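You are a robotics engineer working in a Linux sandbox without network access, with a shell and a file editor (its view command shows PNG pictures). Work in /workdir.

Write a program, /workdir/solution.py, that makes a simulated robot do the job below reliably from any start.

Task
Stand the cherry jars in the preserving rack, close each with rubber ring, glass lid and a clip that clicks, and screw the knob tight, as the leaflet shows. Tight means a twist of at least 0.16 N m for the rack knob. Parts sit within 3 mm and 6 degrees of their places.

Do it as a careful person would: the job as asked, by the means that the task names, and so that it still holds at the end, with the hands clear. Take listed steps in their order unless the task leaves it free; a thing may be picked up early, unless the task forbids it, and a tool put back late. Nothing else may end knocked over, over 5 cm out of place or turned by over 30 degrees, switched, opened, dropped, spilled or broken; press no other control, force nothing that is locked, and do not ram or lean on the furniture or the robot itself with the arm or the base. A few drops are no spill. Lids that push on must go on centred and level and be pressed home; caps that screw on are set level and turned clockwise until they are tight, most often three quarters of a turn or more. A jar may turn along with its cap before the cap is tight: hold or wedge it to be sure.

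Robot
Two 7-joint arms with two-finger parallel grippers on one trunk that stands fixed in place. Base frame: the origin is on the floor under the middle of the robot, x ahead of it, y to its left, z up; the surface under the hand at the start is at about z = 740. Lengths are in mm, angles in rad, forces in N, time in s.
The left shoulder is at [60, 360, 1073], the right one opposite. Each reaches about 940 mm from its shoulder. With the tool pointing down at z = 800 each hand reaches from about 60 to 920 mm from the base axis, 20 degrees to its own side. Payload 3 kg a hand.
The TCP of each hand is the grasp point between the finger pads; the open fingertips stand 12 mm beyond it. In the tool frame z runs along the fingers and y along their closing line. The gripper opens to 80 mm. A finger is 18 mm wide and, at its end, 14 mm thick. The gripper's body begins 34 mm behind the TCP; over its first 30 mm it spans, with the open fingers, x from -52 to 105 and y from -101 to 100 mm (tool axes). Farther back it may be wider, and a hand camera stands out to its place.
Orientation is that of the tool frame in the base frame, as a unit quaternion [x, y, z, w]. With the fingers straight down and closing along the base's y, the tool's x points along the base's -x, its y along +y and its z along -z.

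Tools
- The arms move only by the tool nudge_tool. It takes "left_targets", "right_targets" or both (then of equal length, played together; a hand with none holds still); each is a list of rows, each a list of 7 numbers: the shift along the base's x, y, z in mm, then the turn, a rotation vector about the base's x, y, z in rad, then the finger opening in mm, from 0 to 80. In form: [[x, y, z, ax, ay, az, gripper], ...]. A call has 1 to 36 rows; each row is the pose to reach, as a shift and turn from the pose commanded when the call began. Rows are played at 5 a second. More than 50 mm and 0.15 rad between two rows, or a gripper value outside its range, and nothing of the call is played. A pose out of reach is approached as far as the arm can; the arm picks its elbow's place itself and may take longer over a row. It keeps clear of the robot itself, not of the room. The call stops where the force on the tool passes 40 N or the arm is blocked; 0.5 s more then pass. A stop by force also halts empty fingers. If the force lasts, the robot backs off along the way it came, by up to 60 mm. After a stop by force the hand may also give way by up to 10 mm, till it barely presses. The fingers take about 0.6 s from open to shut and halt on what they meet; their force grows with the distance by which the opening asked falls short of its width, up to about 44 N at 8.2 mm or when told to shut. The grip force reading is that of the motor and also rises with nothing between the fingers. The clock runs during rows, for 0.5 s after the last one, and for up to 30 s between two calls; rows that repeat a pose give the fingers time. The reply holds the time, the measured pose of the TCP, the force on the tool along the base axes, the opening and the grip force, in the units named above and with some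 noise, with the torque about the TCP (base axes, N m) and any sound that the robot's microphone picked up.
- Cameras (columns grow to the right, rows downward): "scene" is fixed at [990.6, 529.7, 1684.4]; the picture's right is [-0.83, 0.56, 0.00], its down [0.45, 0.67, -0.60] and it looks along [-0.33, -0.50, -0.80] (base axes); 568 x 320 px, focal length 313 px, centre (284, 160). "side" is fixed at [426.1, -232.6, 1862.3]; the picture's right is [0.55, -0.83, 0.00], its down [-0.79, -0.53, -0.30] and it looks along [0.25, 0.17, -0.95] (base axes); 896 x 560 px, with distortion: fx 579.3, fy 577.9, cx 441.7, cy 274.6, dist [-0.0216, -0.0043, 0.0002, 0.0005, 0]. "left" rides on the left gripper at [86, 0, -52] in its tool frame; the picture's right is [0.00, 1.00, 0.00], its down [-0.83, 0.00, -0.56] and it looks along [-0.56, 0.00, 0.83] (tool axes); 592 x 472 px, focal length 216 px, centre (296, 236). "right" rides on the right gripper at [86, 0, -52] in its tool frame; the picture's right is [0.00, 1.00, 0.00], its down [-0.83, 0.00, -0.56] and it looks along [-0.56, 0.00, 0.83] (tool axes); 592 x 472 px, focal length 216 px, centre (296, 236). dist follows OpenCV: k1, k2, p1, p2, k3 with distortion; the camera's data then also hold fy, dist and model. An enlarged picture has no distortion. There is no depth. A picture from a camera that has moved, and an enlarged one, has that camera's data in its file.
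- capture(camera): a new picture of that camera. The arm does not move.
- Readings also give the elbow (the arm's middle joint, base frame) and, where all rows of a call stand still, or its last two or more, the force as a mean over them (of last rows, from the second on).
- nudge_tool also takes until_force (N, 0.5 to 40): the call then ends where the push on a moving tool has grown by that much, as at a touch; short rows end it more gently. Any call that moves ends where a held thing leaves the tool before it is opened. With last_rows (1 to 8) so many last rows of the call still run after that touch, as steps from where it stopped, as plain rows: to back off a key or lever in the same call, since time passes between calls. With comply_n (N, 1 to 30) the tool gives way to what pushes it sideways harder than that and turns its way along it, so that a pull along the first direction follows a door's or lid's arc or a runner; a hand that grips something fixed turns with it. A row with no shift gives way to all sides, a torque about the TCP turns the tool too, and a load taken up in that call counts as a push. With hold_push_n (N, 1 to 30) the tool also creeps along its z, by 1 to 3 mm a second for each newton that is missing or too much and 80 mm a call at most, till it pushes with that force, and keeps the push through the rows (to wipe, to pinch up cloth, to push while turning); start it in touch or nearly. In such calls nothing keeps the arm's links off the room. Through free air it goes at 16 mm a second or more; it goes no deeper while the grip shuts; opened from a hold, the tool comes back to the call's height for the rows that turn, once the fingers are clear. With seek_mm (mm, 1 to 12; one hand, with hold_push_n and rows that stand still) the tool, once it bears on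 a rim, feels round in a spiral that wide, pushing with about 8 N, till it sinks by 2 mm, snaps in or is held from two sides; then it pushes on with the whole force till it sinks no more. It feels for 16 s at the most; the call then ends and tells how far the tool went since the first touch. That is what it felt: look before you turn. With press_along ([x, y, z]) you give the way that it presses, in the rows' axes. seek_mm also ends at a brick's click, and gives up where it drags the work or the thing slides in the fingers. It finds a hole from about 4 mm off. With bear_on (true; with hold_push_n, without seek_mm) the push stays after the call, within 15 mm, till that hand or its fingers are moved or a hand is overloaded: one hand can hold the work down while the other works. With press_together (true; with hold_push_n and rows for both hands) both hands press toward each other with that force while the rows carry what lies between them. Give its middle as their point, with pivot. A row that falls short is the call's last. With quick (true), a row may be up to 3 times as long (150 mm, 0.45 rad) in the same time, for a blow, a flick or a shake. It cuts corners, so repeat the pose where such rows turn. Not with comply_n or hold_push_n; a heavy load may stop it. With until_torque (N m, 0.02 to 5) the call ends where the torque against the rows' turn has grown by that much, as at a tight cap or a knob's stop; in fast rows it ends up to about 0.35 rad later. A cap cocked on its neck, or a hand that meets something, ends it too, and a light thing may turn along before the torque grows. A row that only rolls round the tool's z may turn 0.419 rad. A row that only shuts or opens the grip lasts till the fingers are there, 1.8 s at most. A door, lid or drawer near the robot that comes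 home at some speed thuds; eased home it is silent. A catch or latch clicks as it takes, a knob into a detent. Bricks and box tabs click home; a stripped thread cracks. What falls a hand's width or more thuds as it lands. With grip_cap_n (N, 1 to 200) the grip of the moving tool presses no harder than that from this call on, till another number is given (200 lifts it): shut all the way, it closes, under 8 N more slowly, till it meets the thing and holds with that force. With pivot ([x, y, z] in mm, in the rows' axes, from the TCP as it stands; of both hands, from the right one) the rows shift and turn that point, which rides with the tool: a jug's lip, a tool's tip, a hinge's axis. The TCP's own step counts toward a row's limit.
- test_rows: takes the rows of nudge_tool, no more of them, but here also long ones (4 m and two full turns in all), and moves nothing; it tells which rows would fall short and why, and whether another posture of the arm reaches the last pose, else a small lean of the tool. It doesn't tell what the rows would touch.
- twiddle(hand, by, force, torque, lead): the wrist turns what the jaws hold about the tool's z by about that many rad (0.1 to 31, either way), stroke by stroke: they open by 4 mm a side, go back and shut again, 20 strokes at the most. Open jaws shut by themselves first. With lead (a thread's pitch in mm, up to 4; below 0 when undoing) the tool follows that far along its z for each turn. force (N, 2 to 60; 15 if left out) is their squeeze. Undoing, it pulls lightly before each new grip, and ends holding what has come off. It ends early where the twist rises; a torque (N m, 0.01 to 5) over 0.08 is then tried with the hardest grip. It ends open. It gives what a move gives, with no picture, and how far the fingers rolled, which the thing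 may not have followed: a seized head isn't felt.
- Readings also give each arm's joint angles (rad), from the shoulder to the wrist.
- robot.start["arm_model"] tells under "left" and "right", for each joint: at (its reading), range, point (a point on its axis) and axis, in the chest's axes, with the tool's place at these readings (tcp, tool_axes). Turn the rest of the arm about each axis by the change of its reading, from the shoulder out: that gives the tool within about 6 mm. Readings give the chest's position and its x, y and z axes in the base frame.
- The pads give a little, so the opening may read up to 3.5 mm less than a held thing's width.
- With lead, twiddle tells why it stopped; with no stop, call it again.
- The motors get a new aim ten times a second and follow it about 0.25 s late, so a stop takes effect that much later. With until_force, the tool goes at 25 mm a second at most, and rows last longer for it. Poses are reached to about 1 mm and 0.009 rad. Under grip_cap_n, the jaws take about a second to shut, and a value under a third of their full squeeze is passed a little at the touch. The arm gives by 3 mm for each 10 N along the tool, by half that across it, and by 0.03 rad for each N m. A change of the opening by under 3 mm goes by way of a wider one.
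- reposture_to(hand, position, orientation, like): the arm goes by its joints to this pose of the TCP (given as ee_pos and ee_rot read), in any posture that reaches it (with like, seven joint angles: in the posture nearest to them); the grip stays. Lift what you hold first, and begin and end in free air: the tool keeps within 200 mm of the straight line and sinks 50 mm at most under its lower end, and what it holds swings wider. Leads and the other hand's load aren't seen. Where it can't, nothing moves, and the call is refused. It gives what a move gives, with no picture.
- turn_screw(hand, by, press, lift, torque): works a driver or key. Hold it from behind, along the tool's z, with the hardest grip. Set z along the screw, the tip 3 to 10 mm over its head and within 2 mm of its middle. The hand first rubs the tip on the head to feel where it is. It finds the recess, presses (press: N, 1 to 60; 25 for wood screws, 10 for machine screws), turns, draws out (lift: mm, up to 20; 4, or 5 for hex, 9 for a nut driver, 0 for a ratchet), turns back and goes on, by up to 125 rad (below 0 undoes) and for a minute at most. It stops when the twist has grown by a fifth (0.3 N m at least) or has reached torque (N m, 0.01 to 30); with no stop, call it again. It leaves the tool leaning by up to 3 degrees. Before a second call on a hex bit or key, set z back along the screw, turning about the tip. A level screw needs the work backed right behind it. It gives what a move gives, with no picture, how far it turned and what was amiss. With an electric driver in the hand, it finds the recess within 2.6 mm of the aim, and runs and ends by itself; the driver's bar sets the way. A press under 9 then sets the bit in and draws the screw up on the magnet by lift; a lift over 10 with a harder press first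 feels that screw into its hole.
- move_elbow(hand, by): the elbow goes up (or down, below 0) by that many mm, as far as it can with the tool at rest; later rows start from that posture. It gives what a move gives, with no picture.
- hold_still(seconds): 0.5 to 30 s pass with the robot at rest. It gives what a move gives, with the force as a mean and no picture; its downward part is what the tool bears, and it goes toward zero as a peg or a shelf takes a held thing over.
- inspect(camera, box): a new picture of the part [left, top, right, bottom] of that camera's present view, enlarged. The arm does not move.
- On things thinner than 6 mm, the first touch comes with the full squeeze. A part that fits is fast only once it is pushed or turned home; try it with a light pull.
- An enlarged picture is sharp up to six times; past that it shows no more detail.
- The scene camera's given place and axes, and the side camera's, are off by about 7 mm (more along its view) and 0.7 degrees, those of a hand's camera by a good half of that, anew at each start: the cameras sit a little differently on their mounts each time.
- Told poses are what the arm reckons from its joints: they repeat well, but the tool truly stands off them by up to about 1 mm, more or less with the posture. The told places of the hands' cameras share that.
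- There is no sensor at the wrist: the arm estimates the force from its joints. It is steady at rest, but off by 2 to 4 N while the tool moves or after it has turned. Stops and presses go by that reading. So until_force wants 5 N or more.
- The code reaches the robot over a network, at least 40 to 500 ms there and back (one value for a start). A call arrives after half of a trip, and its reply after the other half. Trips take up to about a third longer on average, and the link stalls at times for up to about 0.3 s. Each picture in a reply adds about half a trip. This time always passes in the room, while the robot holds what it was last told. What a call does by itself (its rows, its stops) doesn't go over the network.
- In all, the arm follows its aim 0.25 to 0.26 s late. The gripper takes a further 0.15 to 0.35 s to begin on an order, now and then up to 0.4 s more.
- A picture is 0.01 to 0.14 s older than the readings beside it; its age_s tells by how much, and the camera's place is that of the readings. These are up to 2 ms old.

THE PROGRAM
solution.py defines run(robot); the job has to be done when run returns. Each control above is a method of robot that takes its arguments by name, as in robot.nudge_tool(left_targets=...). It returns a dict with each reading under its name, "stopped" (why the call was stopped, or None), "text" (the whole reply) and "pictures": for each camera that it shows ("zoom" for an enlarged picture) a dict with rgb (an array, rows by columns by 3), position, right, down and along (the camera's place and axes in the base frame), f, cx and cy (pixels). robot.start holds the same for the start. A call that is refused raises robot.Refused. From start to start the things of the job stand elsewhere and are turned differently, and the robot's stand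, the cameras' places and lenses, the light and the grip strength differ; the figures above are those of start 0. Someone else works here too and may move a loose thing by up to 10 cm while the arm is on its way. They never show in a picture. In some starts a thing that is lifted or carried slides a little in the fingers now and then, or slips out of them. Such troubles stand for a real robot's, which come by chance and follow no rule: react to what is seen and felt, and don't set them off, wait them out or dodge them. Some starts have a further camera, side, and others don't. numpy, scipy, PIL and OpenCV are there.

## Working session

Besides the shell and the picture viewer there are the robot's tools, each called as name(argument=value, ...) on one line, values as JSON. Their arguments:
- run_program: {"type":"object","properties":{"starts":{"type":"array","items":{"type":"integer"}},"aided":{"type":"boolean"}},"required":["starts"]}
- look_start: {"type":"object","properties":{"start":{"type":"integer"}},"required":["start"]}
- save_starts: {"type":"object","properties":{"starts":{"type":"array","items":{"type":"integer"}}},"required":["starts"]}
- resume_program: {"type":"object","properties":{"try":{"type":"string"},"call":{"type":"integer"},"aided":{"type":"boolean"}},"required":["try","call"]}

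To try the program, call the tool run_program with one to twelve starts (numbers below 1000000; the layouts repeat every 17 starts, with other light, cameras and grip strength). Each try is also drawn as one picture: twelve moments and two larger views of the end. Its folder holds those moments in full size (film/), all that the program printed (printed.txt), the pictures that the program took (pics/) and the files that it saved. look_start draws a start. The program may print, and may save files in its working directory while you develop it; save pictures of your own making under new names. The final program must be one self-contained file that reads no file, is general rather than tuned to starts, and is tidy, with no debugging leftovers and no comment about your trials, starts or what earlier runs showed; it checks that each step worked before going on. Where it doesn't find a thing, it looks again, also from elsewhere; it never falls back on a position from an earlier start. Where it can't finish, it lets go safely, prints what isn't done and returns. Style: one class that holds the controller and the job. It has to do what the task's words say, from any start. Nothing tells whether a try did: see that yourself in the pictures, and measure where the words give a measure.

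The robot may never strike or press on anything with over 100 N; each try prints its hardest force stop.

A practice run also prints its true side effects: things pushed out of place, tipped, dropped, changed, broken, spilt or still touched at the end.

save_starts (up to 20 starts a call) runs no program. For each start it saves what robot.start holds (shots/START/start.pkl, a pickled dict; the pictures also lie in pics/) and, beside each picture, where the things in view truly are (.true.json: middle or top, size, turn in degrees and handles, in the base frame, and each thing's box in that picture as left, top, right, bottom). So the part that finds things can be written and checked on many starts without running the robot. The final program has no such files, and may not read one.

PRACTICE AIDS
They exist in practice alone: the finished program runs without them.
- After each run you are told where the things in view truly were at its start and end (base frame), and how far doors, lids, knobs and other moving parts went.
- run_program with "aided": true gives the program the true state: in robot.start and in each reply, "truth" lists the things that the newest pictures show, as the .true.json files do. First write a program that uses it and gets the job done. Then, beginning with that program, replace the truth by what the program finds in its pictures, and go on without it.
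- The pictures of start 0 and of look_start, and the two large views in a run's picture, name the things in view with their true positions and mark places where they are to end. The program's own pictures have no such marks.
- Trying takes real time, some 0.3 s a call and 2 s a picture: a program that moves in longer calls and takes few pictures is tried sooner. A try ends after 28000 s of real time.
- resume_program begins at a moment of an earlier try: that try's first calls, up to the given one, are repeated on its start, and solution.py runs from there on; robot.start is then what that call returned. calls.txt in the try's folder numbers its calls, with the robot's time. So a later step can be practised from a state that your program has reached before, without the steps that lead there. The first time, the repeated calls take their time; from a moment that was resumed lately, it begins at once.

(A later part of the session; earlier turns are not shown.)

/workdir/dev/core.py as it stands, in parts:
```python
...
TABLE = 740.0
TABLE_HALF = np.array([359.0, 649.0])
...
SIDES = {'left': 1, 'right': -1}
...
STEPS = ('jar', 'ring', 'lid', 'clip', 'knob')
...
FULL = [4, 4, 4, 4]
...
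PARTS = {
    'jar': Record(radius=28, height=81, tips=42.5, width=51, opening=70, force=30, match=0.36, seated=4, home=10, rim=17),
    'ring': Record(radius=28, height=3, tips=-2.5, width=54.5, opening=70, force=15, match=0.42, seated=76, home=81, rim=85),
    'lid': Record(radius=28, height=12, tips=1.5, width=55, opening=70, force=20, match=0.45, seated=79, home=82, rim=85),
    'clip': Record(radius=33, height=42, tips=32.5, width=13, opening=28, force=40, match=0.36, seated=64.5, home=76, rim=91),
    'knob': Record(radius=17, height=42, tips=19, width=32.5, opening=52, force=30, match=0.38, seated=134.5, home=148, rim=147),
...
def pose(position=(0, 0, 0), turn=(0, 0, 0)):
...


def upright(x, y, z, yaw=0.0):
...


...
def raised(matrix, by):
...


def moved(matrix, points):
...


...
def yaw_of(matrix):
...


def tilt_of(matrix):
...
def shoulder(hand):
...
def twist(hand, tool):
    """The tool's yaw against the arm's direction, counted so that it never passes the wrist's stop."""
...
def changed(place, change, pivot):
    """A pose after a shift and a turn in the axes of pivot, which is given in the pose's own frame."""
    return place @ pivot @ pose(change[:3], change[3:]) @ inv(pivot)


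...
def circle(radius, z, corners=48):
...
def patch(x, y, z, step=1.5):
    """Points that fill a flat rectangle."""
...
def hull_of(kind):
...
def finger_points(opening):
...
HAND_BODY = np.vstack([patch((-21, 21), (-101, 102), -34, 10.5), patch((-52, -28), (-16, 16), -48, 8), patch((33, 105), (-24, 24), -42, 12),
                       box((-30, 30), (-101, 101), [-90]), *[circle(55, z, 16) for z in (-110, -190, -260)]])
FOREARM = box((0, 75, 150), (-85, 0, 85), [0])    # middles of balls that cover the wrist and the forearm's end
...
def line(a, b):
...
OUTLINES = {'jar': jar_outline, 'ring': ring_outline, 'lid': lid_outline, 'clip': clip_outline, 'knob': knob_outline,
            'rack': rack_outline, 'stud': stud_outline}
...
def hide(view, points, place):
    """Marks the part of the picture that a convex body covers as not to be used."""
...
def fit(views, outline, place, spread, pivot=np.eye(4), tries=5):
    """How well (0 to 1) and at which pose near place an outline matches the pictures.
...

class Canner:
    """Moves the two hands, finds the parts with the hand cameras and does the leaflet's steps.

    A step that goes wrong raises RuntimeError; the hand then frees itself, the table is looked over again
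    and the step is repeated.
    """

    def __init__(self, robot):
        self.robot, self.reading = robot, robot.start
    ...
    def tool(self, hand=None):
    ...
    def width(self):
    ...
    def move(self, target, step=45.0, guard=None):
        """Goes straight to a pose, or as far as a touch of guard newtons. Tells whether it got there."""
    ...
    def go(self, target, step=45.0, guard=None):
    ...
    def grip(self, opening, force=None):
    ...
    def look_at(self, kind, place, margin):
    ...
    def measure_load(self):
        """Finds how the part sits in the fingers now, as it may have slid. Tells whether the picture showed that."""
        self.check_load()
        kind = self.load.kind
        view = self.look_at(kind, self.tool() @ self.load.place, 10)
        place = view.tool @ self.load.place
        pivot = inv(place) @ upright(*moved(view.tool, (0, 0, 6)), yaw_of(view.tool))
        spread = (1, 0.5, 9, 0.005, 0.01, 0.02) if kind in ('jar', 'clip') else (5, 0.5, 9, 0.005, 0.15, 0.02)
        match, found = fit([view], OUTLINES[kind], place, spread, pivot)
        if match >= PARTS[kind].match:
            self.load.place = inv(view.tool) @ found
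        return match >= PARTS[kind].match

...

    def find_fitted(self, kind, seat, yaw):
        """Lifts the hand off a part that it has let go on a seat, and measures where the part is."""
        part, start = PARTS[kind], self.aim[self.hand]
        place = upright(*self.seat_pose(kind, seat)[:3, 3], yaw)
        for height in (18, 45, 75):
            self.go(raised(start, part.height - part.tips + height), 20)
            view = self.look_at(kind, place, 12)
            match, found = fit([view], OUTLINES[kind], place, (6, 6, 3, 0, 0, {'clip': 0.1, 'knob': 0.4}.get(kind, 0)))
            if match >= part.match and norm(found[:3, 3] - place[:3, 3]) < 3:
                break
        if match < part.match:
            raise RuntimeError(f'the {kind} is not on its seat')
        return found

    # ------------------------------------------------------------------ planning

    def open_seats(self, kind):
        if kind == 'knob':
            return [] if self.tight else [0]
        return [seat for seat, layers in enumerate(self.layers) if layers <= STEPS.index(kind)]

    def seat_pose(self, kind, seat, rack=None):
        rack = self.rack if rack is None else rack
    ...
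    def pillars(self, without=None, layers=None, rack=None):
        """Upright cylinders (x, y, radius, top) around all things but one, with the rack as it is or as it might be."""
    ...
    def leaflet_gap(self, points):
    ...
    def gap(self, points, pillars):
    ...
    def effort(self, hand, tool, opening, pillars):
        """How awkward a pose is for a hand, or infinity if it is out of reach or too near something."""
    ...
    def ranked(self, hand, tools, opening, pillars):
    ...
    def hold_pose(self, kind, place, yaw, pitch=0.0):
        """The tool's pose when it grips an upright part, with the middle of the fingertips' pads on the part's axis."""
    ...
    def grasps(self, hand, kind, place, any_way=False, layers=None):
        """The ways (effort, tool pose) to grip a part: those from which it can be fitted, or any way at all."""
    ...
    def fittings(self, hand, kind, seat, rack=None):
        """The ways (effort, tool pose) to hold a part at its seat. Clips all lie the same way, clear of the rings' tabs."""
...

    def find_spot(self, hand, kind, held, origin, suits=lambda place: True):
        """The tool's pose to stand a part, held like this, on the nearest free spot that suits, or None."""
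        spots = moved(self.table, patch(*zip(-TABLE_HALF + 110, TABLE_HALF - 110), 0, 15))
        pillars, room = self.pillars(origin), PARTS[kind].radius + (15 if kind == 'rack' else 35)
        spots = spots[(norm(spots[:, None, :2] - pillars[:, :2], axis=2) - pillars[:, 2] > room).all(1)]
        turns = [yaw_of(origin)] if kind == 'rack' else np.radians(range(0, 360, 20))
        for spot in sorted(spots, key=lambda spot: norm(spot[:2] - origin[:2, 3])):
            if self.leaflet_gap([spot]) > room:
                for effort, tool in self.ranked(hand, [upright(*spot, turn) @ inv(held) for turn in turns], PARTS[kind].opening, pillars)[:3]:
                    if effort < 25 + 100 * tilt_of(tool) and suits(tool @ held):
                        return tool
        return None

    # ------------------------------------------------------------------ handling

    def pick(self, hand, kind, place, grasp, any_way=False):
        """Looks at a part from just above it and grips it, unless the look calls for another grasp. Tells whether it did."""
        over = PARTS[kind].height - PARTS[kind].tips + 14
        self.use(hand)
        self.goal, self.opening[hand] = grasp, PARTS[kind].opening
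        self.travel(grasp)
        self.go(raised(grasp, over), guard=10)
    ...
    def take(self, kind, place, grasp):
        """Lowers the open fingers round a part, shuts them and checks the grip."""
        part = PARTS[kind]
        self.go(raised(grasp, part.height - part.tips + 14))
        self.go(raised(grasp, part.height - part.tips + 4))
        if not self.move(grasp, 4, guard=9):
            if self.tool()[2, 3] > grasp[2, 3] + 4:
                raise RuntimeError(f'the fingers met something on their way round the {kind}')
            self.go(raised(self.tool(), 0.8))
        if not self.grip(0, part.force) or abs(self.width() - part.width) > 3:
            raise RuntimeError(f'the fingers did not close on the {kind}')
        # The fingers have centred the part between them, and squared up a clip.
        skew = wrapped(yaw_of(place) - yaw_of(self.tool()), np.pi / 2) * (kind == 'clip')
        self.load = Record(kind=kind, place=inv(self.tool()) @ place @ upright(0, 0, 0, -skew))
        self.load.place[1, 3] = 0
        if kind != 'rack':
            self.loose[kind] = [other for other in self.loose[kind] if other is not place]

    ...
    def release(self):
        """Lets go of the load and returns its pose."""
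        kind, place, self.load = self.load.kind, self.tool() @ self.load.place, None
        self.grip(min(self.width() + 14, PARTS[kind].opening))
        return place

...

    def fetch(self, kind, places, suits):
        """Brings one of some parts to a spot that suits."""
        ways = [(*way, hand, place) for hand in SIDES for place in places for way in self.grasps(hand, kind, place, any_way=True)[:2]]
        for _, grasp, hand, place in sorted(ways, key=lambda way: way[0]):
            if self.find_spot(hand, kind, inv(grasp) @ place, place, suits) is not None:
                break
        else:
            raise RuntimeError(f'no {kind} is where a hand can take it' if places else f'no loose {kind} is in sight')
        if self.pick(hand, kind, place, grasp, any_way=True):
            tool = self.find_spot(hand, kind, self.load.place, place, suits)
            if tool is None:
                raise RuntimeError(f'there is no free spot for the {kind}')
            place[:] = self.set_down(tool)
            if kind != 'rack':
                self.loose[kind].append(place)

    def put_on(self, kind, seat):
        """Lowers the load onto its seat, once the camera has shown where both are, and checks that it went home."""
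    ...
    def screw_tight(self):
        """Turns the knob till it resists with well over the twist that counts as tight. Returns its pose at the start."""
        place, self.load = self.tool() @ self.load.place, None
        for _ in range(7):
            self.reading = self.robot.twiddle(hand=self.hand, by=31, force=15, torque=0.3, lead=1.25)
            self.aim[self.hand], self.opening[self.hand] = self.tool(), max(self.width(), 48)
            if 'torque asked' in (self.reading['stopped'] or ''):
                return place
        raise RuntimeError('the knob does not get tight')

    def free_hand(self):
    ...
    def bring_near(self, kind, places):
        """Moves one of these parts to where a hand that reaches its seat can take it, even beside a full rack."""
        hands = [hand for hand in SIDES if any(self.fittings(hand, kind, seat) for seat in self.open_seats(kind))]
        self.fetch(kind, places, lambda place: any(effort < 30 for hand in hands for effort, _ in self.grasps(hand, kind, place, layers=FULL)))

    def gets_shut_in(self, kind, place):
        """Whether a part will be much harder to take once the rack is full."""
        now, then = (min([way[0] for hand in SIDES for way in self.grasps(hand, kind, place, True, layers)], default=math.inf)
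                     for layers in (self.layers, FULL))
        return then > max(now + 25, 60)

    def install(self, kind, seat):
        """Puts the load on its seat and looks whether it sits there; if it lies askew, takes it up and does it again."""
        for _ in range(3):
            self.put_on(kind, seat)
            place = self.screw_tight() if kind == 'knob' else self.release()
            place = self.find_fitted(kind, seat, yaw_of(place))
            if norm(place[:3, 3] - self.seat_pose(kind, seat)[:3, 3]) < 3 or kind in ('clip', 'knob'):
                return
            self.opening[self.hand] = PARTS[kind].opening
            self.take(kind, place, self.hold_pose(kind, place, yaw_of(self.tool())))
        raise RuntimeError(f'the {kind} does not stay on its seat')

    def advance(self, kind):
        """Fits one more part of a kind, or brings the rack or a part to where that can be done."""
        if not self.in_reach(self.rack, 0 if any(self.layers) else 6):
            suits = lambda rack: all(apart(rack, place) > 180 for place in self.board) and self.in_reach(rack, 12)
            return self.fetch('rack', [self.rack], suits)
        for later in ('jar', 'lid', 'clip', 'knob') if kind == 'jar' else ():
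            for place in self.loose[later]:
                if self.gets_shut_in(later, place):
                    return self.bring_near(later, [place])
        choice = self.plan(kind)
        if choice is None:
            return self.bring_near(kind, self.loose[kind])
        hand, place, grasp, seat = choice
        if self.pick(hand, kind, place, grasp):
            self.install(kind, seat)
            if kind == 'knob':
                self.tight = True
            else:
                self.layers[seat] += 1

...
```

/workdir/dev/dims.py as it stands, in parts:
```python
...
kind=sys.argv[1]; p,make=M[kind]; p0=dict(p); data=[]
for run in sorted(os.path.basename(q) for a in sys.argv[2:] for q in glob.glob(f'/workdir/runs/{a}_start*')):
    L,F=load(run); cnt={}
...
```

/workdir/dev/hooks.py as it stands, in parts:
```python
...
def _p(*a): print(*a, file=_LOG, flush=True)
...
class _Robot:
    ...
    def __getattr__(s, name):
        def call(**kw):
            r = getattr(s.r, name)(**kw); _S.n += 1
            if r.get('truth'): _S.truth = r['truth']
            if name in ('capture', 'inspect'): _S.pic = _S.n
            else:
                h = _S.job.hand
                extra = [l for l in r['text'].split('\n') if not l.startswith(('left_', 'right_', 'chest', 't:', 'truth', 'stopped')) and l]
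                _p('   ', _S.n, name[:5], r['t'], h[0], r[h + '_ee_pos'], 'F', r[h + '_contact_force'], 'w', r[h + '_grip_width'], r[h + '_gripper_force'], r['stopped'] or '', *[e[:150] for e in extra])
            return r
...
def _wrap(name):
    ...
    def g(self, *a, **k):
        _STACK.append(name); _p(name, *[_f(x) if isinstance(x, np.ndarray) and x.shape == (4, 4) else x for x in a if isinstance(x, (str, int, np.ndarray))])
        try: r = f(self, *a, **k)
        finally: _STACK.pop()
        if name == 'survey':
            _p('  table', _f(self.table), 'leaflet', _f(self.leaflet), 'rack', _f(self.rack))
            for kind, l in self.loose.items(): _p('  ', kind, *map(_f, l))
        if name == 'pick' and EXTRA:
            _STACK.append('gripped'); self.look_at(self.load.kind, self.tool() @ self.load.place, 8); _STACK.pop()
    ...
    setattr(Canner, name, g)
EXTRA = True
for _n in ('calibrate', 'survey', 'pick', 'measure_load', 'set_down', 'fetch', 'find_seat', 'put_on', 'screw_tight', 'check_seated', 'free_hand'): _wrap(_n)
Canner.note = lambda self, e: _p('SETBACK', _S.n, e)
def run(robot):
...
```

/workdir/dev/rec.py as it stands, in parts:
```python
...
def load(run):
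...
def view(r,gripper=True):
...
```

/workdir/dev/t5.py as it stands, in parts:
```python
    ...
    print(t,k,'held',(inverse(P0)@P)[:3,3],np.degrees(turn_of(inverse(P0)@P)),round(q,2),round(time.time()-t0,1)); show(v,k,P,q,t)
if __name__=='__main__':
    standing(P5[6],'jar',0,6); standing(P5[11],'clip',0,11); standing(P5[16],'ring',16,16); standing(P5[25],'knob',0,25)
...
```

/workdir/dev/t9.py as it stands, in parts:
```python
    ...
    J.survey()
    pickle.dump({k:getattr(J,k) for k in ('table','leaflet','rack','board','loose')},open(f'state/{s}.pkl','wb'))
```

```bash
cd /workdir/dev; python3 - <<'E'
s=open('job.py').read()
s=s.replace("for later in ('jar', 'lid', 'clip', 'knob') if kind == 'jar' else ():","for later in () if any(self.layers) else ('jar', 'lid', 'clip', 'knob'):")
open('job.py','w').write(s)
h=open('hooks.py').read()
h=h.replace("""not l.startswith(('left_', 'right_', 'chest', 't:', 'truth', 'stopped')) and l]""","""not l.startswith(('left_', 'right_', 'chest', 't:', 'truth', 'stopped', 'left joints allow', 'right joints allow')) and l]""")
h=h.replace("if name == 'pick' and EXTRA:","if name == 'take' and EXTRA:").replace("EXTRA = True","EXTRA = False")
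h=h.replace("('calibrate', 'survey', 'pick', 'measure_load', 'set_down', 'fetch', 'find_seat', 'put_on', 'screw_tight', 'check_seated', 'free_hand')","('calibrate', 'survey', 'pick', 'take', 'measure_load', 'set_down', 'fetch', 'find_seat', 'put_on', 'screw_tight', 'find_fitted', 'free_hand')")
h=h.replace("Canner.note = lambda self, e: _p('SETBACK', _S.n, e)","_sb = Canner.setback\ndef _setback(self, t, e): _p('SETBACK', _S.n, e); print('setback', _S.n, str(e)[:110]); _sb(self, t, e)\nCanner.setback = _setback")
open('hooks.py','w').write(h)
E
cat head.py job.py > core.py
cat > mkstate.py <<'E'
# stores the first survey of a run's log as a planner state
import re, sys, pickle
from core import *
def poses(l): return [upright(*map(float,a.split()),math.radians(float(y))) for a,y in re.findall(r'\[([^\]]+)\] y(\S+)',l)]
for a in sys.argv[1:]:
    run,s=a.split('/'); L=open(f'../runs/{run}_start{s}/log.txt').read().split('\n'); i=[k for k,l in enumerate(L) if l.startswith('  table')][0]
    t,lf,r=poses(L[i]); loose={l.split()[0]:poses(l) for l in L[i+1:i+6]}
    on=loose['ring']; along=np.linalg.svd([p[:2,3]-on[0][:2,3] for p in on])[2][0]
    pickle.dump(dict(table=t,leaflet=lf,rack=r,loose=loose,board=[upright(*p[:3,3],math.atan2(-along[0],along[1])) for p in on]),open(f'state/{int(s)%17}.pkl','wb'))
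E
python3 mkstate.py 011/11 011/17
cat > plan.py <<'E'
# planner on stored states, with a map
import pickle, sys, time, os, numpy as np
from core import *
f=lambda m: f"({m[0,3]:.0f},{m[1,3]:.0f} y{np.degrees(yaw_of(m)):.0f} t{np.degrees(tilt_of(m)):.0f})"
def job(s):
    J=Canner(Record(start=pickle.load(open('/workdir/shots/0/start.pkl','rb')))); J.hand='left'
    J.__dict__.update(pickle.load(open(f'state/{s}.pkl','rb'))); return J
def chart(J):
    im=np.full((560,900,3),255,np.uint8); P=lambda p:(int((750-p[1])*0.6),int((1130-p[0])*0.6))
    cv2.polylines(im,[np.array([P(p) for p in moved(J.table,[(-359,-649,0),(359,-649,0),(359,649,0),(-359,649,0)])])],True,(0,0,0))
    cv2.line(im,*[P(p) for p in moved(J.leaflet,[(0,-216,0),(0,216,0)])],(0,0,0),3)
    for x,y,r,z in J.pillars(): cv2.circle(im,P((x,y)),int(r*.6),(0,0,int(min(255,(z-740)*3))),1)
    for k,l in J.loose.items():
        for p in l: cv2.putText(im,k,P(p[:2,3]),0,0.4,(255,0,0))
    return im
def dry(J):
    log=[]
    def pick(hand,kind,place,grasp,any_way=False):
        J.hand=hand; J.tool=lambda h=None: grasp
        J.load=Record(kind=kind,place=inv(grasp)@place)
        e=J.effort(hand,grasp,PARTS[kind].opening,J.pillars(place) if kind!='ring' else J.pillars(place)[:0])
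        if kind!='rack': J.loose[kind]=[o for o in J.loose[kind] if o is not place]
        log.append(f'{hand[0]}{kind[0]}'+(f'<{e:.0f}>' if e>45 else '')); J.g=grasp; return True
    def set_down(tool):
        P=tool@J.load.place; log[-1]+=f'[{J.load.kind} {f(J.g)}->{f(tool)}]'; J.load=None; return upright(*P[:2,3],TABLE,yaw_of(P))
    def install(k,seat):
        e=J.fittings(J.hand,k,seat)[0][0]; log[-1]+=str(seat)+(f'({e:.0f})' if e>55 else ''); J.load=None
    J.pick=pick; J.set_down=set_down; J.install=install
    try:
        for _ in range(40):
            if J.tight: break
            J.advance(STEPS[min(J.layers)])
    except RuntimeError as e: log.append('FAIL '+str(e))
    return log
if __name__=='__main__':
  for s in sys.argv[1:]:
    t=time.time(); print(s,' '.join(dry(job(s))),round(time.time()-t,1))
E
python3 plan.py 0 1 2 3 5 6 8 9 10 11 13 14 15 16
```

```text
0 lc[clip (839,159 y-27 t7)->(708,273 y10 t7)] lj0 lj3 lj1 lj2 lr0 rr3 rr2 rr1 rl3 rl1 rl[lid (850,-319 y-0 t7)->(843,-312 y-0 t7)] rl2 FAIL no lid is where a hand can take it 18.1
1 rr[rack (805,-68 y20 t7)->(732,-90 y20 t7)] rj3 rj0 lj1 lj<48>[jar (906,294 y-0 t19)->(656,151 y-20 t19)] rj2 rr3 rr0 rr2 rr1 rl3 rl0 rl[lid (874,-268 y-10 t14)->(837,-271 y30 t14)] rl2 rl<64>[lid (899,-361 y-10 t19)->(837,-328 y-50 t19)] rl1 rc3 lc1 lc[clip (751,187 y28 t0)->(688,120 y-20 t0)] rc0 lc[clip (851,198 y15 t7)->(687,120 y-30 t7)] rc2 rk0 16.3
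2 rc[clip (622,-11 y86 t0)->(613,6 y70 t0)] rj0 lj3 lj1 lj2 rr0 rr3 rr1 rr2 rl0 rl3 rl1 rl2 lc0 lc3 lc1 lc2 rk0 8.5
3 lj0 lj3 lj2 lj1 rr0 rr3 rr1 rr2 rl0 rl3 rl1 rl2 lc0 lc3 lc1 lc2 lk0 4.6
5 lj3 lj0 lj2 lj1 rr3 rr0 rr2 rr1 rl3 rl0 rl2 rl1 lc3 lc0 lc2 lc1 rk0 5.1
6 rj3 rj0 lj2 lj1 rr3 rr0 rr2 rr1 rl3 rl0 rl2 rl1 rc3 rc0 lc1 lc2 rk0 5.2
8 lj0 rj3 rj2 rj1 rr3 rr0 rr2 rr1 rl3 rl0 rl2 rl1 rc3 rc0 lc2 lc1 rk0 5.4
9 rl<46>[lid (834,-176 y-20 t7)->(729,-393 y0 t7)] rj3 lj0 lj1 lj[jar (865,135 y-20 t19)->(818,148 y-20 t19)] lj2 rr3 rr0 rr2 rr1 rl3 rl0 rl2 rl1 rc3 lc0 lc1 lc2 rk[knob (848,-255 y15 t7)->(834,-258 y15 t7)] rk0 9.1
10 rj3 rj0 rj2 rj1 rr3 rr0 rr2 rr1 rl3 rl0 rl2 rl1 rc3 lc0 lc1 lc[clip (605,13 y-83 t0)->(592,24 y-60 t0)] lc2 rk0 5.5
11 lj3 lj0 lj2 lj<68>[jar (891,123 y-30 t31)->(823,166 y-10 t31)] lj1 rr3 rr0 rr2 rr1 rl3 rl0 rl2 rl1 lc3 lc0 lc2 lc1 rk0 6.6
13 rk[knob (813,-76 y15 t7)->(804,-102 y-5 t7)] lj0 lj3 lj2 lj1 rr3 rr0 rr1 rr2 rl3 rl0 rl1 rl2 lc0 lc3 lc1 lc[clip (499,38 y-10 t0)->(535,93 y-0 t0)] lc2 rk0 9.5
14 rc[clip (449,181 y20 t11)->(386,-62 y60 t11)] lj3 lj0 lj2 lj1 rr3 rr0 rr2 rr1 rl3 rl0 rl2 rl1 lc3 lc0 lc2 lc1 lk0 10.3
15 lj3 lj0 lj2 lj1 lr3 lr0 lr2 lr1 rl3 rl0 rl2 rl1 lc3 lc0 lc2 lc1 rk0 5.4
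16 rj3 lj0 lj1 lj[jar (825,36 y-20 t14)->(795,69 y-0 t14)] lj2 rr3 rr0 rr2 rr1 rl3 rl0 rl2 rl[lid (825,-156 y10 t7)->(810,-156 y10 t7)] rl1 rc3 lc0 lc1 lc[clip (872,178 y-31 t14)->(825,174 y-10 t14)] lc2 rk0 5.5
```

```bash
cd /workdir/dev; python3 - <<'E'
from plan import *
J=job(0); cv2.imwrite('m.png',chart(J)); print(f(J.leaflet),f(J.rack),[f(p) for p in J.loose['lid']])
P=[p for p in J.loose['lid'] if p[0,3]>870][0]
hand='right'
pil=J.pillars(P)
for yaw in range(0,360,20):
  row=[]
  for pitch in (-0.24,-0.34,-0.44,-0.54,0.35,0.45,0.55,0.65):
    tool=J.hold_pose('lid',P,np.radians(yaw),pitch)
    back = shoulder(hand) - moved(tool, (0, 0, -207))
    across = np.cross(back, tool[:3, 2]) / norm(np.cross(back, tool[:3, 2]))
    arm = back - 88 * np.cross(tool[:3, 2], across); st=norm(arm)
    body, forearm = moved(tool, HAND_BODY), shoulder(hand) - arm + FOREARM[:, :2] @ [arm / st, across]
    row.append('%3.0f/%3.0f/%3.0f/%3.0f/%3.0f'%(st,J.gap(np.vstack([body, moved(tool, finger_points(70))]), pil),J.leaflet_gap(body),J.gap(forearm,pil)-52,body[:,2].min()-TABLE-8) if st<720 else ' '*19)
  print('%3d'%yaw,'%4.0f'%np.degrees(twist(hand,tool)),*row,sep='  ')
E
```

```text
(960,6 y6 t0) (697,12 y-1 t0) ['(691,-305 y-0 t0)', '(850,-319 y-0 t0)', '(669,-482 y-0 t0)', '(885,-149 y-0 t0)']
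  0   -14                       716/ 50/ 86/ 51/ 12  704/ 48/ 94/ 50/  1  694/ 46/102/ 55/-11                                                                                    
 20     6                       714/ 53/ 80/ 69/ 12  702/ 50/ 84/ 68/  1  692/ 47/ 89/ 70/-11                                                                                    
 40    26                       719/ 48/ 48/ 90/ 12  708/ 50/ 52/ 90/  1  699/ 49/ 56/ 67/-11                                                                                    
 60    46                                                                 715/ 30/ 30/ 73/-11                                                                                    
 80    65                                                                                                                                                                        
100    85                                                                                                                                                                        
120   105                                                                                                                                                                        
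140   125                                                                                                                                                     720/ 43/ 43/ 12/ 14
160   146                                                                                                           712/ 50/ 50/ 32/ 28  704/ 60/ 60/ 37/ 21  697/ 63/ 72/ 34/ 14
180   166                                                                                      714/ 39/ 39/ 51/ 32  702/ 50/ 51/ 50/ 28  693/ 48/ 62/ 56/ 21  686/ 47/ 74/ 37/ 14
200   186                                                                                      713/ 38/ 38/ 69/ 32  701/ 48/ 49/ 68/ 28  691/ 45/ 61/ 70/ 21  685/ 43/ 72/ 55/ 14
220   206                                                                                      718/ 42/ 42/ 90/ 32  707/ 48/ 52/ 88/ 28  698/ 47/ 58/ 65/ 21  691/ 45/ 62/ 42/ 14
240  -134                                                                                                                                714/ 33/ 33/ 71/ 21  708/ 35/ 35/ 49/ 14
260  -114                                                                                                                                                                        
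280   -94                                                                                                                                                                        
300   -74                                                                                                                                                                        
320   -54                                                                                                                                                                        
340   -34                                            713/ 33/ 66/ 32/  1  704/ 33/ 70/ 36/-11                                                                                    
```

View /workdir/dev/m.png

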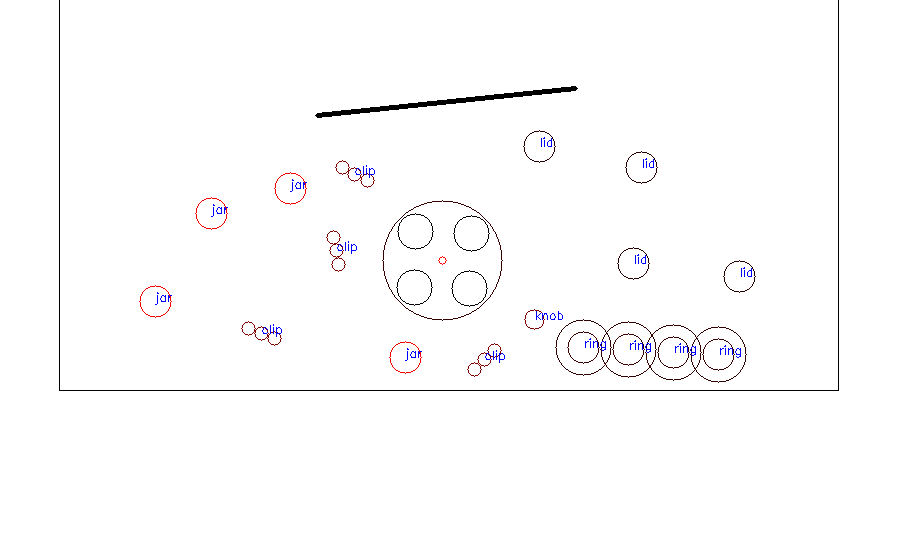

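```bash
cd /workdir/dev; python3 - <<'E'
from plan import *
J=job(0); print(dry(J)); print(J.layers,[f(p) for p in J.loose['lid']])
P=J.loose['lid'][0]
for h in SIDES:
  print(h,[(round(e),f(t)) for e,t in J.grasps(h,'lid',P,True)][:6], [(round(e),f(t)) for e,t in J.fittings(h,'lid',0)])
E
```

```text
['lc[clip (839,159 y-27 t7)->(708,273 y10 t7)]', 'lj0', 'lj3', 'lj1', 'lj2', 'lr0', 'rr3', 'rr2', 'rr1', 'rl3', 'rl1', 'rl[lid (850,-319 y-0 t7)->(843,-312 y-0 t7)]', 'rl2', 'FAIL no lid is where a hand can take it']
[2, 3, 3, 3] ['(885,-149 y-0 t0)']
left [] [(11, '(744,57 y-1 t0)'), (19, '(744,57 y-91 t0)'), (80, '(744,57 y179 t0)')]
right [(134, '(883,-149 y170 t26)'), (142, '(882,-149 y180 t26)'), (151, '(883,-150 y-170 t26)'), (158, '(882,-150 y-170 t32)'), (162, '(883,-150 y-160 t26)'), (169, '(882,-150 y-160 t32)')] []
```

```bash
cd /workdir/dev; python3 - <<'E'
from plan import *
J=job(0); dry(J)
P=J.loose['lid'][0]; g=J.grasps('right','lid',P,True)[0][1]; held=inv(g)@P
print(f(J.find_spot('right','lid',held,P)))
for xy in [(600,-150),(560,-120),(560,-80),(640,-170),(700,-200)]:
    w=J.ranked('right',[upright(*xy,TABLE,t)@inv(held) for t in np.radians(range(0,360,20))],70,J.pillars(P))
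    print(xy,[(round(e),f(t)) for e,t in w[:2]],[(round(e),f(t)) for e,t in J.grasps('left','lid',upright(*xy,TABLE),layers=FULL)[:2]])
E
```

```text
(770,-164 y-70 t26)
(600, -150) [(94, '(602,-149 y30 t26)'), (202, '(598,-151 y-150 t26)')] [(45, '(600,-150 y-80 t0)'), (53, '(600,-150 y10 t0)')]
(560, -120) [] []
(560, -80) [] [(42, '(560,-80 y-20 t0)'), (44, '(560,-80 y-10 t0)')]
(640, -170) [(69, '(643,-170 y-10 t26)'), (81, '(642,-171 y-30 t26)')] [(47, '(640,-170 y-10 t0)'), (47, '(640,-170 y-30 t0)')]
(700, -200) [(47, '(703,-200 y-10 t26)'), (48, '(702,-199 y30 t26)')] []
```

```bash
cd /workdir/dev; python3 - <<'E'
s=open('job.py').read()
a=s.index("    def find_spot("); b=s.index("    # ------------------------------------------------------------------ handling")
s=s[:a]+'''    def find_spot(self, hand, kind, held, origin, drawback=lambda place: 0):
        """The tool's pose to stand a part, held like this, on a free spot that is near, handy and of little drawback, or None."""
        spots = moved(self.table, patch(*zip(-TABLE_HALF + 110, TABLE_HALF - 110), 0, 20))
        pillars, room = self.pillars(origin), PARTS[kind].radius + (15 if kind == 'rack' else 35)
        spots = spots[(norm(spots[:, None, :2] - pillars[:, :2], axis=2) - pillars[:, 2] > room).all(1)]
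        detours = 0.25 * norm(spots[:, :2] - origin[:2, 3], axis=1)
        turns = [yaw_of(origin)] if kind == 'rack' else np.radians(range(0, 360, 20))
        least, best = math.inf, None
        for detour, spot in sorted(zip(detours, spots), key=lambda item: item[0]):
            if detour + 100 * tilt_of(held) < least and self.leaflet_gap([spot]) > room:
                for effort, tool in self.ranked(hand, [upright(*spot, turn) @ inv(held) for turn in turns], PARTS[kind].opening, pillars)[:2]:
                    if detour + effort < least and (cost := detour + effort + drawback(tool @ held)) < least:
                        least, best = cost, tool
        return best

'''+s[b:]
def rep(a,b):
    global s
    assert s.count(a)==1,(a,s.count(a)); s=s.replace(a,b)
rep('''def fetch(self, kind, places, suits):
        """Brings one of some parts to a spot that suits."""''','''def fetch(self, kind, places, drawback):
        """Brings one of some parts to a spot of little drawback."""''')
rep("inv(grasp) @ place, place, suits)","inv(grasp) @ place, place, drawback)")
rep("self.load.place, place, suits)","self.load.place, place, drawback)")
rep("""        self.fetch(kind, places, lambda place: any(effort < 30 for hand in hands for effort, _ in self.grasps(hand, kind, place, layers=FULL)))""",
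"""        self.fetch(kind, places, lambda place: least_effort(way for hand in hands for way in self.grasps(hand, kind, place, layers=FULL)))""")
rep("""        now, then = (min([way[0] for hand in SIDES for way in self.grasps(hand, kind, place, True, layers)], default=math.inf)
""","""        now, then = (least_effort(way for hand in SIDES for way in self.grasps(hand, kind, place, True, layers))
""")
rep("""            return self.fetch('rack', [self.rack], suits)""","""            return self.fetch('rack', [self.rack], lambda rack: 0 if suits(rack) else math.inf)""")
rep("""class Canner:""","""def least_effort(ways):
    return min((effort for effort, _ in ways), default=math.inf)


class Canner:""")
open('job.py','w').write(s)
E
cat head.py job.py > core.py; (python3 plan.py 0 1 2 3 5 6 8 > o1.txt &  python3 plan.py 9 10 11 13 14 15 16 > o2.txt; wait); cat o1.txt o2.txt
```

```text
0 lc[clip (839,159 y-27 t7)->(708,283 y10 t7)] lj0 lj3 lj1 lj2 lr0 rr3 rr2 rr1 rl3 rl1 rl[lid (850,-319 y-0 t7)->(808,-317 y-0 t7)] rl2 rl<134>[lid (883,-149 y170 t26)->(587,165 y130 t26)] ll0 lc0 lc3 lc1 rc2 rk0 14.2
1 rr[rack (805,-68 y20 t7)->(742,-105 y20 t7)] rj3 rj0 lj1 lj<48>[jar (906,294 y-0 t19)->(661,96 y-20 t19)] rj2 rr3 rr0 rr2 rr1 rl3 rl0 rl[lid (874,-268 y10 t14)->(822,-286 y30 t14)] rl2 rl<64>[lid (899,-361 y-10 t19)->(801,-305 y-10 t19)] rl1 rc3 lc1 lc[clip (751,187 y28 t0)->(643,115 y-40 t0)] rc0 lc[clip (851,198 y15 t7)->(682,75 y-10 t7)] rc2 rk0 15.1
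2 rc[clip (622,-11 y86 t0)->(573,41 y10 t0)] rj0 lj3 lj1 lj2 rr0 rr3 rr1 rr2 rl0 rl3 rl1 rl2 lc0 lc3 lc1 lc2 rk0 9.5
3 lj0 lj3 lj2 lj1 rr0 rr3 rr1 rr2 rl0 rl3 rl1 rl2 lc0 lc3 lc1 lc2 lk0 5.2
5 lj3 lj0 lj2 lj1 rr3 rr0 rr2 rr1 rl3 rl0 rl2 rl1 lc3 lc0 lc2 lc1 rk0 5.6
6 rj3 rj0 lj2 lj1 rr3 rr0 rr2 rr1 rl3 rl0 rl2 rl1 rc3 rc0 lc1 lc2 rk0 5.5
8 lj0 rj3 rj2 rj1 rr3 rr0 rr2 rr1 rl3 rl0 rl2 rl1 rc3 rc0 lc2 lc1 rk0 5.5
9 rl<46>[lid (834,-176 y-20 t7)->(734,-393 y0 t7)] rj3 lj0 lj1 lj[jar (865,135 y-20 t19)->(793,168 y-20 t19)] lj2 rr3 rr0 rr2 rr1 rl3 rl0 rl2 rl1 rc3 lc0 lc1 lc2 rk[knob (848,-255 y15 t7)->(814,-273 y15 t7)] rk0 8.5
10 rj3 rj0 rj2 rj1 rr3 rr0 rr2 rr1 rl3 rl0 rl2 rl1 rc3 lc0 lc1 lc[clip (605,13 y-83 t0)->(587,39 y-40 t0)] rc2 rk0 5.3
11 lj3 lj0 lj2 lj<68>[jar (891,123 y-30 t31)->(798,156 y-10 t31)] lj1 rr3 rr0 rr2 rr1 rl3 rl0 rl2 rl1 lc3 lc0 lc2 lc1 rk0 5.8
13 rk[knob (813,-76 y15 t7)->(794,-137 y15 t7)] lj0 lj3 lj2 lj1 rr3 rr0 rr1 rr2 rl3 rl0 rl1 rl2 lc0 lc3 lc1 lc[clip (499,38 y-10 t0)->(535,143 y-20 t0)] rc2 rk0 9.3
14 rc[clip (449,181 y20 t11)->(386,-62 y60 t11)] lj3 lj0 lj2 lj1 rr3 rr0 rr2 rr1 rl3 rl0 rl2 rl1 lc3 lc0 lc2 lc1 lk0 10.5
15 lj3 lj0 lj2 lj1 lr3 lr0 lr2 lr1 rl3 rl0 rl2 rl1 lc3 lc0 lc2 lc1 rk0 5.6
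16 rj3 lj0 lj1 lj[jar (825,36 y-20 t14)->(680,149 y-20 t14)] lj2 rr3 rr0 rr2 rr1 rl3 rl0 rl2 rl[lid (825,-156 y10 t7)->(800,-191 y-10 t7)] rl1 rc3 lc0 lc1 lc[clip (872,178 y-31 t14)->(800,209 y-10 t14)] lc2 rk0 6.2
```

```bash
cd /workdir/dev; cat > ft.py <<'E'
# robustness of the fits against wrong starting poses
from rec import *; import sys, glob, os, time, collections
rng=np.random.default_rng(0); S=collections.defaultdict(list); what=sys.argv[1]; kinds=os.environ.get('K','jar ring lid clip knob rack stud').split()
for run in sorted(os.path.basename(q) for a in sys.argv[2:] for q in glob.glob(f'/workdir/runs/{a}_start*')):
    L,F=load(run); done=set()
    for f in F:
        st=f['stack'][-1]; n=f['n'][0]; kind=f['outline'][:-8]
        if st!=what or n in done or kind not in kinds: continue
        done.add(n); v=view(L[n]); out=getattr(core,f['outline']); t=time.time()
        if st=='measure_load':
            if 'set_down' in f['stack'] and kind=='clip' and run<'012': continue
            P=f['place']; pv=inv(P)@upright(*moved(v.tool,(0,0,6)),yaw_of(v.tool)); stiff=kind in('jar','clip')
            sp=(1,0.5,9,0.005,0.01,0.02) if stiff else (5,0.5,9,0.005,0.15,0.02)
            q0,P0=fit([v],out,P,sp,pv); d0=inv(P)@P0
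            Pp=changed(P0,np.array([rng.uniform(-2,2)*(not stiff),0,rng.uniform(2,7),0,rng.uniform(-.08,.08)*(not stiff),0]),pv)
            q,P1=fit([v],out,Pp,sp,pv)
        else:
            if st=='find_seat': l=L[n]['load']; hide(v,hull_of(l[0])*[1.05,1.05,1],v.tool@l[1])
            P=f['place']; sp=list(f['spread']); sp[2]=0.5
            if st in('check_seated','find_fitted'): sp[:3]=6,6,3
            q0,P0=fit([v],out,P,sp); d0=inv(P if st in('check_seated','find_fitted') else f['found'])@P0
            q,P1=fit([v],out,P0@pose(np.r_[rng.uniform(-.7,.7,2)*sp[0],0],(0,0,rng.uniform(-.7,.7)*sp[5])),sp)
        e=norm(P1[:3,3]-P0[:3,3]); S[kind].append((q0,q,e,*d0[:3,3],np.degrees(tilt_of(d0)),(time.time()-t)/2))
        if e>1 or norm(d0[:3,3])>2.2 or q0<0.42: print('  ',run,n,kind,'q %.2f %.2f'%(q0,q),'err %.1f'%e,'d0',d0[:3,3],'tilt %.1f'%np.degrees(tilt_of(d0)))
for k,a in S.items():
    a=np.array(a); print(what,k,len(a),'q',np.sort(a[:,0])[[0,1,len(a)//2] if len(a)>1 else [0]],'bad',(a[:,2]>1).sum(),'d0 mean',a[:,3:7].mean(0),'sd',a[:,3:7].std(0),'t %.1f'%a[:,7].mean())
E
(K="jar clip" python3 ft.py measure_load 010 011 > o1.txt; python3 ft.py pick 010 011 >> o1.txt) & python3 ft.py check_seated 010 011 > o2.txt; wait; cat o1.txt o2.txt
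```

```text
measure_load jar 34 q [0.48 0.49 0.54] bad 0 d0 mean [-0.04  0.37 -0.25  0.2 ] sd [0.2  0.32 0.51 0.17] t 0.8
measure_load clip 20 q [0.47 0.53 0.58] bad 0 d0 mean [-0.05  0.04 -0.05  0.1 ] sd [0.21 0.6  0.24 0.06] t 0.2
   010_start3 92 jar q 0.29 0.29 err 0.4 d0 [ 0.47 -0.23 -0.51] tilt 0.0
   011_start14 33 clip q 0.49 0.48 err 1.2 d0 [ 1.   -0.01  0.6 ] tilt 0.0
   011_start2 32 jar q 0.24 0.22 err 5.1 d0 [-1.05  6.7  -0.16] tilt 0.0
   011_start2 352 clip q 0.57 0.62 err 1.1 d0 [-0.18  0.03  0.55] tilt 0.0
pick jar 53 q [0.24 0.29 0.54] bad 1 d0 mean [-0.19  0.13  0.18  0.  ] sd [0.2  0.92 0.17 0.  ] t 0.9
pick ring 26 q [0.76 0.79 0.84] bad 0 d0 mean [ 0.45  0.01 -0.24  0.  ] sd [0.21 0.11 0.17 0.  ] t 0.5
pick lid 26 q [0.71 0.73 0.82] bad 0 d0 mean [-0.62 -0.06  0.69  0.  ] sd [0.09 0.27 0.06 0.  ] t 0.4
pick clip 24 q [0.49 0.57 0.63] bad 2 d0 mean [0.05 0.01 0.6  0.  ] sd [0.22 0.16 0.14 0.  ] t 0.3
pick knob 13 q [0.55 0.6  0.63] bad 0 d0 mean [-0.24 -0.15  1.61  0.  ] sd [0.11 0.12 0.12 0.  ] t 1.1
pick rack 1 q [0.68] bad 0 d0 mean [ 0.   -0.    0.02  0.  ] sd [0. 0. 0. 0.] t 1.3
   010_start3 390 knob q 0.60 0.60 err 0.1 d0 [1.65 1.34 0.89] tilt 0.0
check_seated jar 33 q [0.5  0.52 0.55] bad 0 d0 mean [-0.06  0.1  -0.05  0.  ] sd [0.35 0.44 0.32 0.  ] t 0.9
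check_seated ring 24 q [0.49 0.75 0.83] bad 0 d0 mean [ 0.25 -0.05 -0.21  0.  ] sd [0.34 0.47 0.45 0.  ] t 0.5
check_seated lid 23 q [0.68 0.74 0.81] bad 0 d0 mean [ 0.14  0.16 -0.33  0.  ] sd [0.61 0.41 0.43 0.  ] t 0.4
check_seated clip 20 q [0.6  0.61 0.66] bad 0 d0 mean [ 0.03 -0.21  0.24  0.  ] sd [0.53 0.59 0.34 0.  ] t 0.3
check_seated knob 4 q [0.54 0.58 0.6 ] bad 0 d0 mean [0.44 0.97 0.5  0.  ] sd [0.89 0.3  0.29 0.  ] t 1.5
```

```bash
cd /workdir/dev; python3 - <<'E'
s=open('job.py').read()
def rep(a,b):
    global s
    assert s.count(a)==1,(a,s.count(a)); s=s.replace(a,b)
rep("""        if not self.move(grasp, 4, guard=9):
            if self.tool()[2, 3] > grasp[2, 3] + 4:
                raise RuntimeError(f'the fingers met something on their way round the {kind}')
            self.go(raised(self.tool(), 0.8))
""","""        if self.move(grasp, 4, guard=8):
            self.aim[self.hand] = grasp
        short = self.tool()[2, 3] - grasp[2, 3]
        if short > 4:
            raise RuntimeError(f'the fingers met something on their way round the {kind}')
        if short > 1:                 # the tips rest on what the part lies on, and must be free to slide
            self.go(raised(self.tool(), 0.8))
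""")
rep("""        kind, place, self.load = self.load.kind, self.tool() @ self.load.place, None
        self.grip(min(self.width() + 14, PARTS[kind].opening))
""","""        place, self.load = self.tool() @ self.load.place, None
        self.grip(self.width() + 10)
""")
rep("""spread = (1, 0.5, 9, 0.005, 0.01, 0.02) if kind in ('jar', 'clip') else (5, 0.5, 9, 0.005, 0.15, 0.02)""",
"""spread = (5, 0.5, 9, 0.005, 0.15, 0.02) if kind in ('ring', 'lid') else (1, 0.5, 9, 0.005, 0.01, 0.02)""")
a=s.index("    def find_fitted("); b=s.index("    # ------------------------------------------------------------------ planning")
s=s[:a]+'''    def find_fitted(self, kind, seat):
        """Lifts the hand off a part that it has let go on a seat. Returns the part's pose, and whether that is its place."""
        part, start, place = PARTS[kind], self.aim[self.hand], self.seat_pose(kind, seat)
        for height in (18, 45, 75):
            self.go(raised(start, part.height - part.tips + height), 20)
            match, found = fit([self.look_at(kind, place, 12)], OUTLINES[kind], place, (6, 6, 3, 0, 0, 0.4 * (kind == 'knob')))
            if match >= part.match and norm(found[:3, 3] - place[:3, 3]) < 3:
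                return found, True
        if match < part.match:
            raise RuntimeError(f'the {kind} is not on its seat')
        return found, False

'''+s[b:]
a=s.index("    def install("); b=s.index("    def advance(")
s=s[:a]+'''    def install(self, kind, seat):
        """Puts the load on its seat and makes sure that it sits there; what lies askew is taken up and put on again."""
        for _ in range(3):
            self.put_on(kind, seat)
            if kind == 'knob':
                self.screw_tight()
            else:
                self.release()
            if kind == 'clip':        # its click has told
                return
            place, seated = self.find_fitted(kind, seat)
            if seated:
                return
            if kind == 'knob':
                break
            self.take(kind, place, self.hold_pose(kind, place, yaw_of(self.tool())))
        raise RuntimeError(f'the {kind} does not sit in its place')

'''+s[b:]
rep('''counts as tight. Returns its pose at the start."""
        place, self.load = self.tool() @ self.load.place, None
''','''counts as tight."""
        self.load = None
''')
rep("""                return place
        raise RuntimeError('the knob does not get tight')""","""                return
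        raise RuntimeError('the knob does not get tight')""")
open('job.py','w').write(s)
E
cat head.py job.py > core.py; python3 -m pyflakes core.py; python3 -c "import core"; cat core.py hooks.py > ../solution.py; cp core.py core_v2.py
```

```text
python3.13: No module named pyflakes
```

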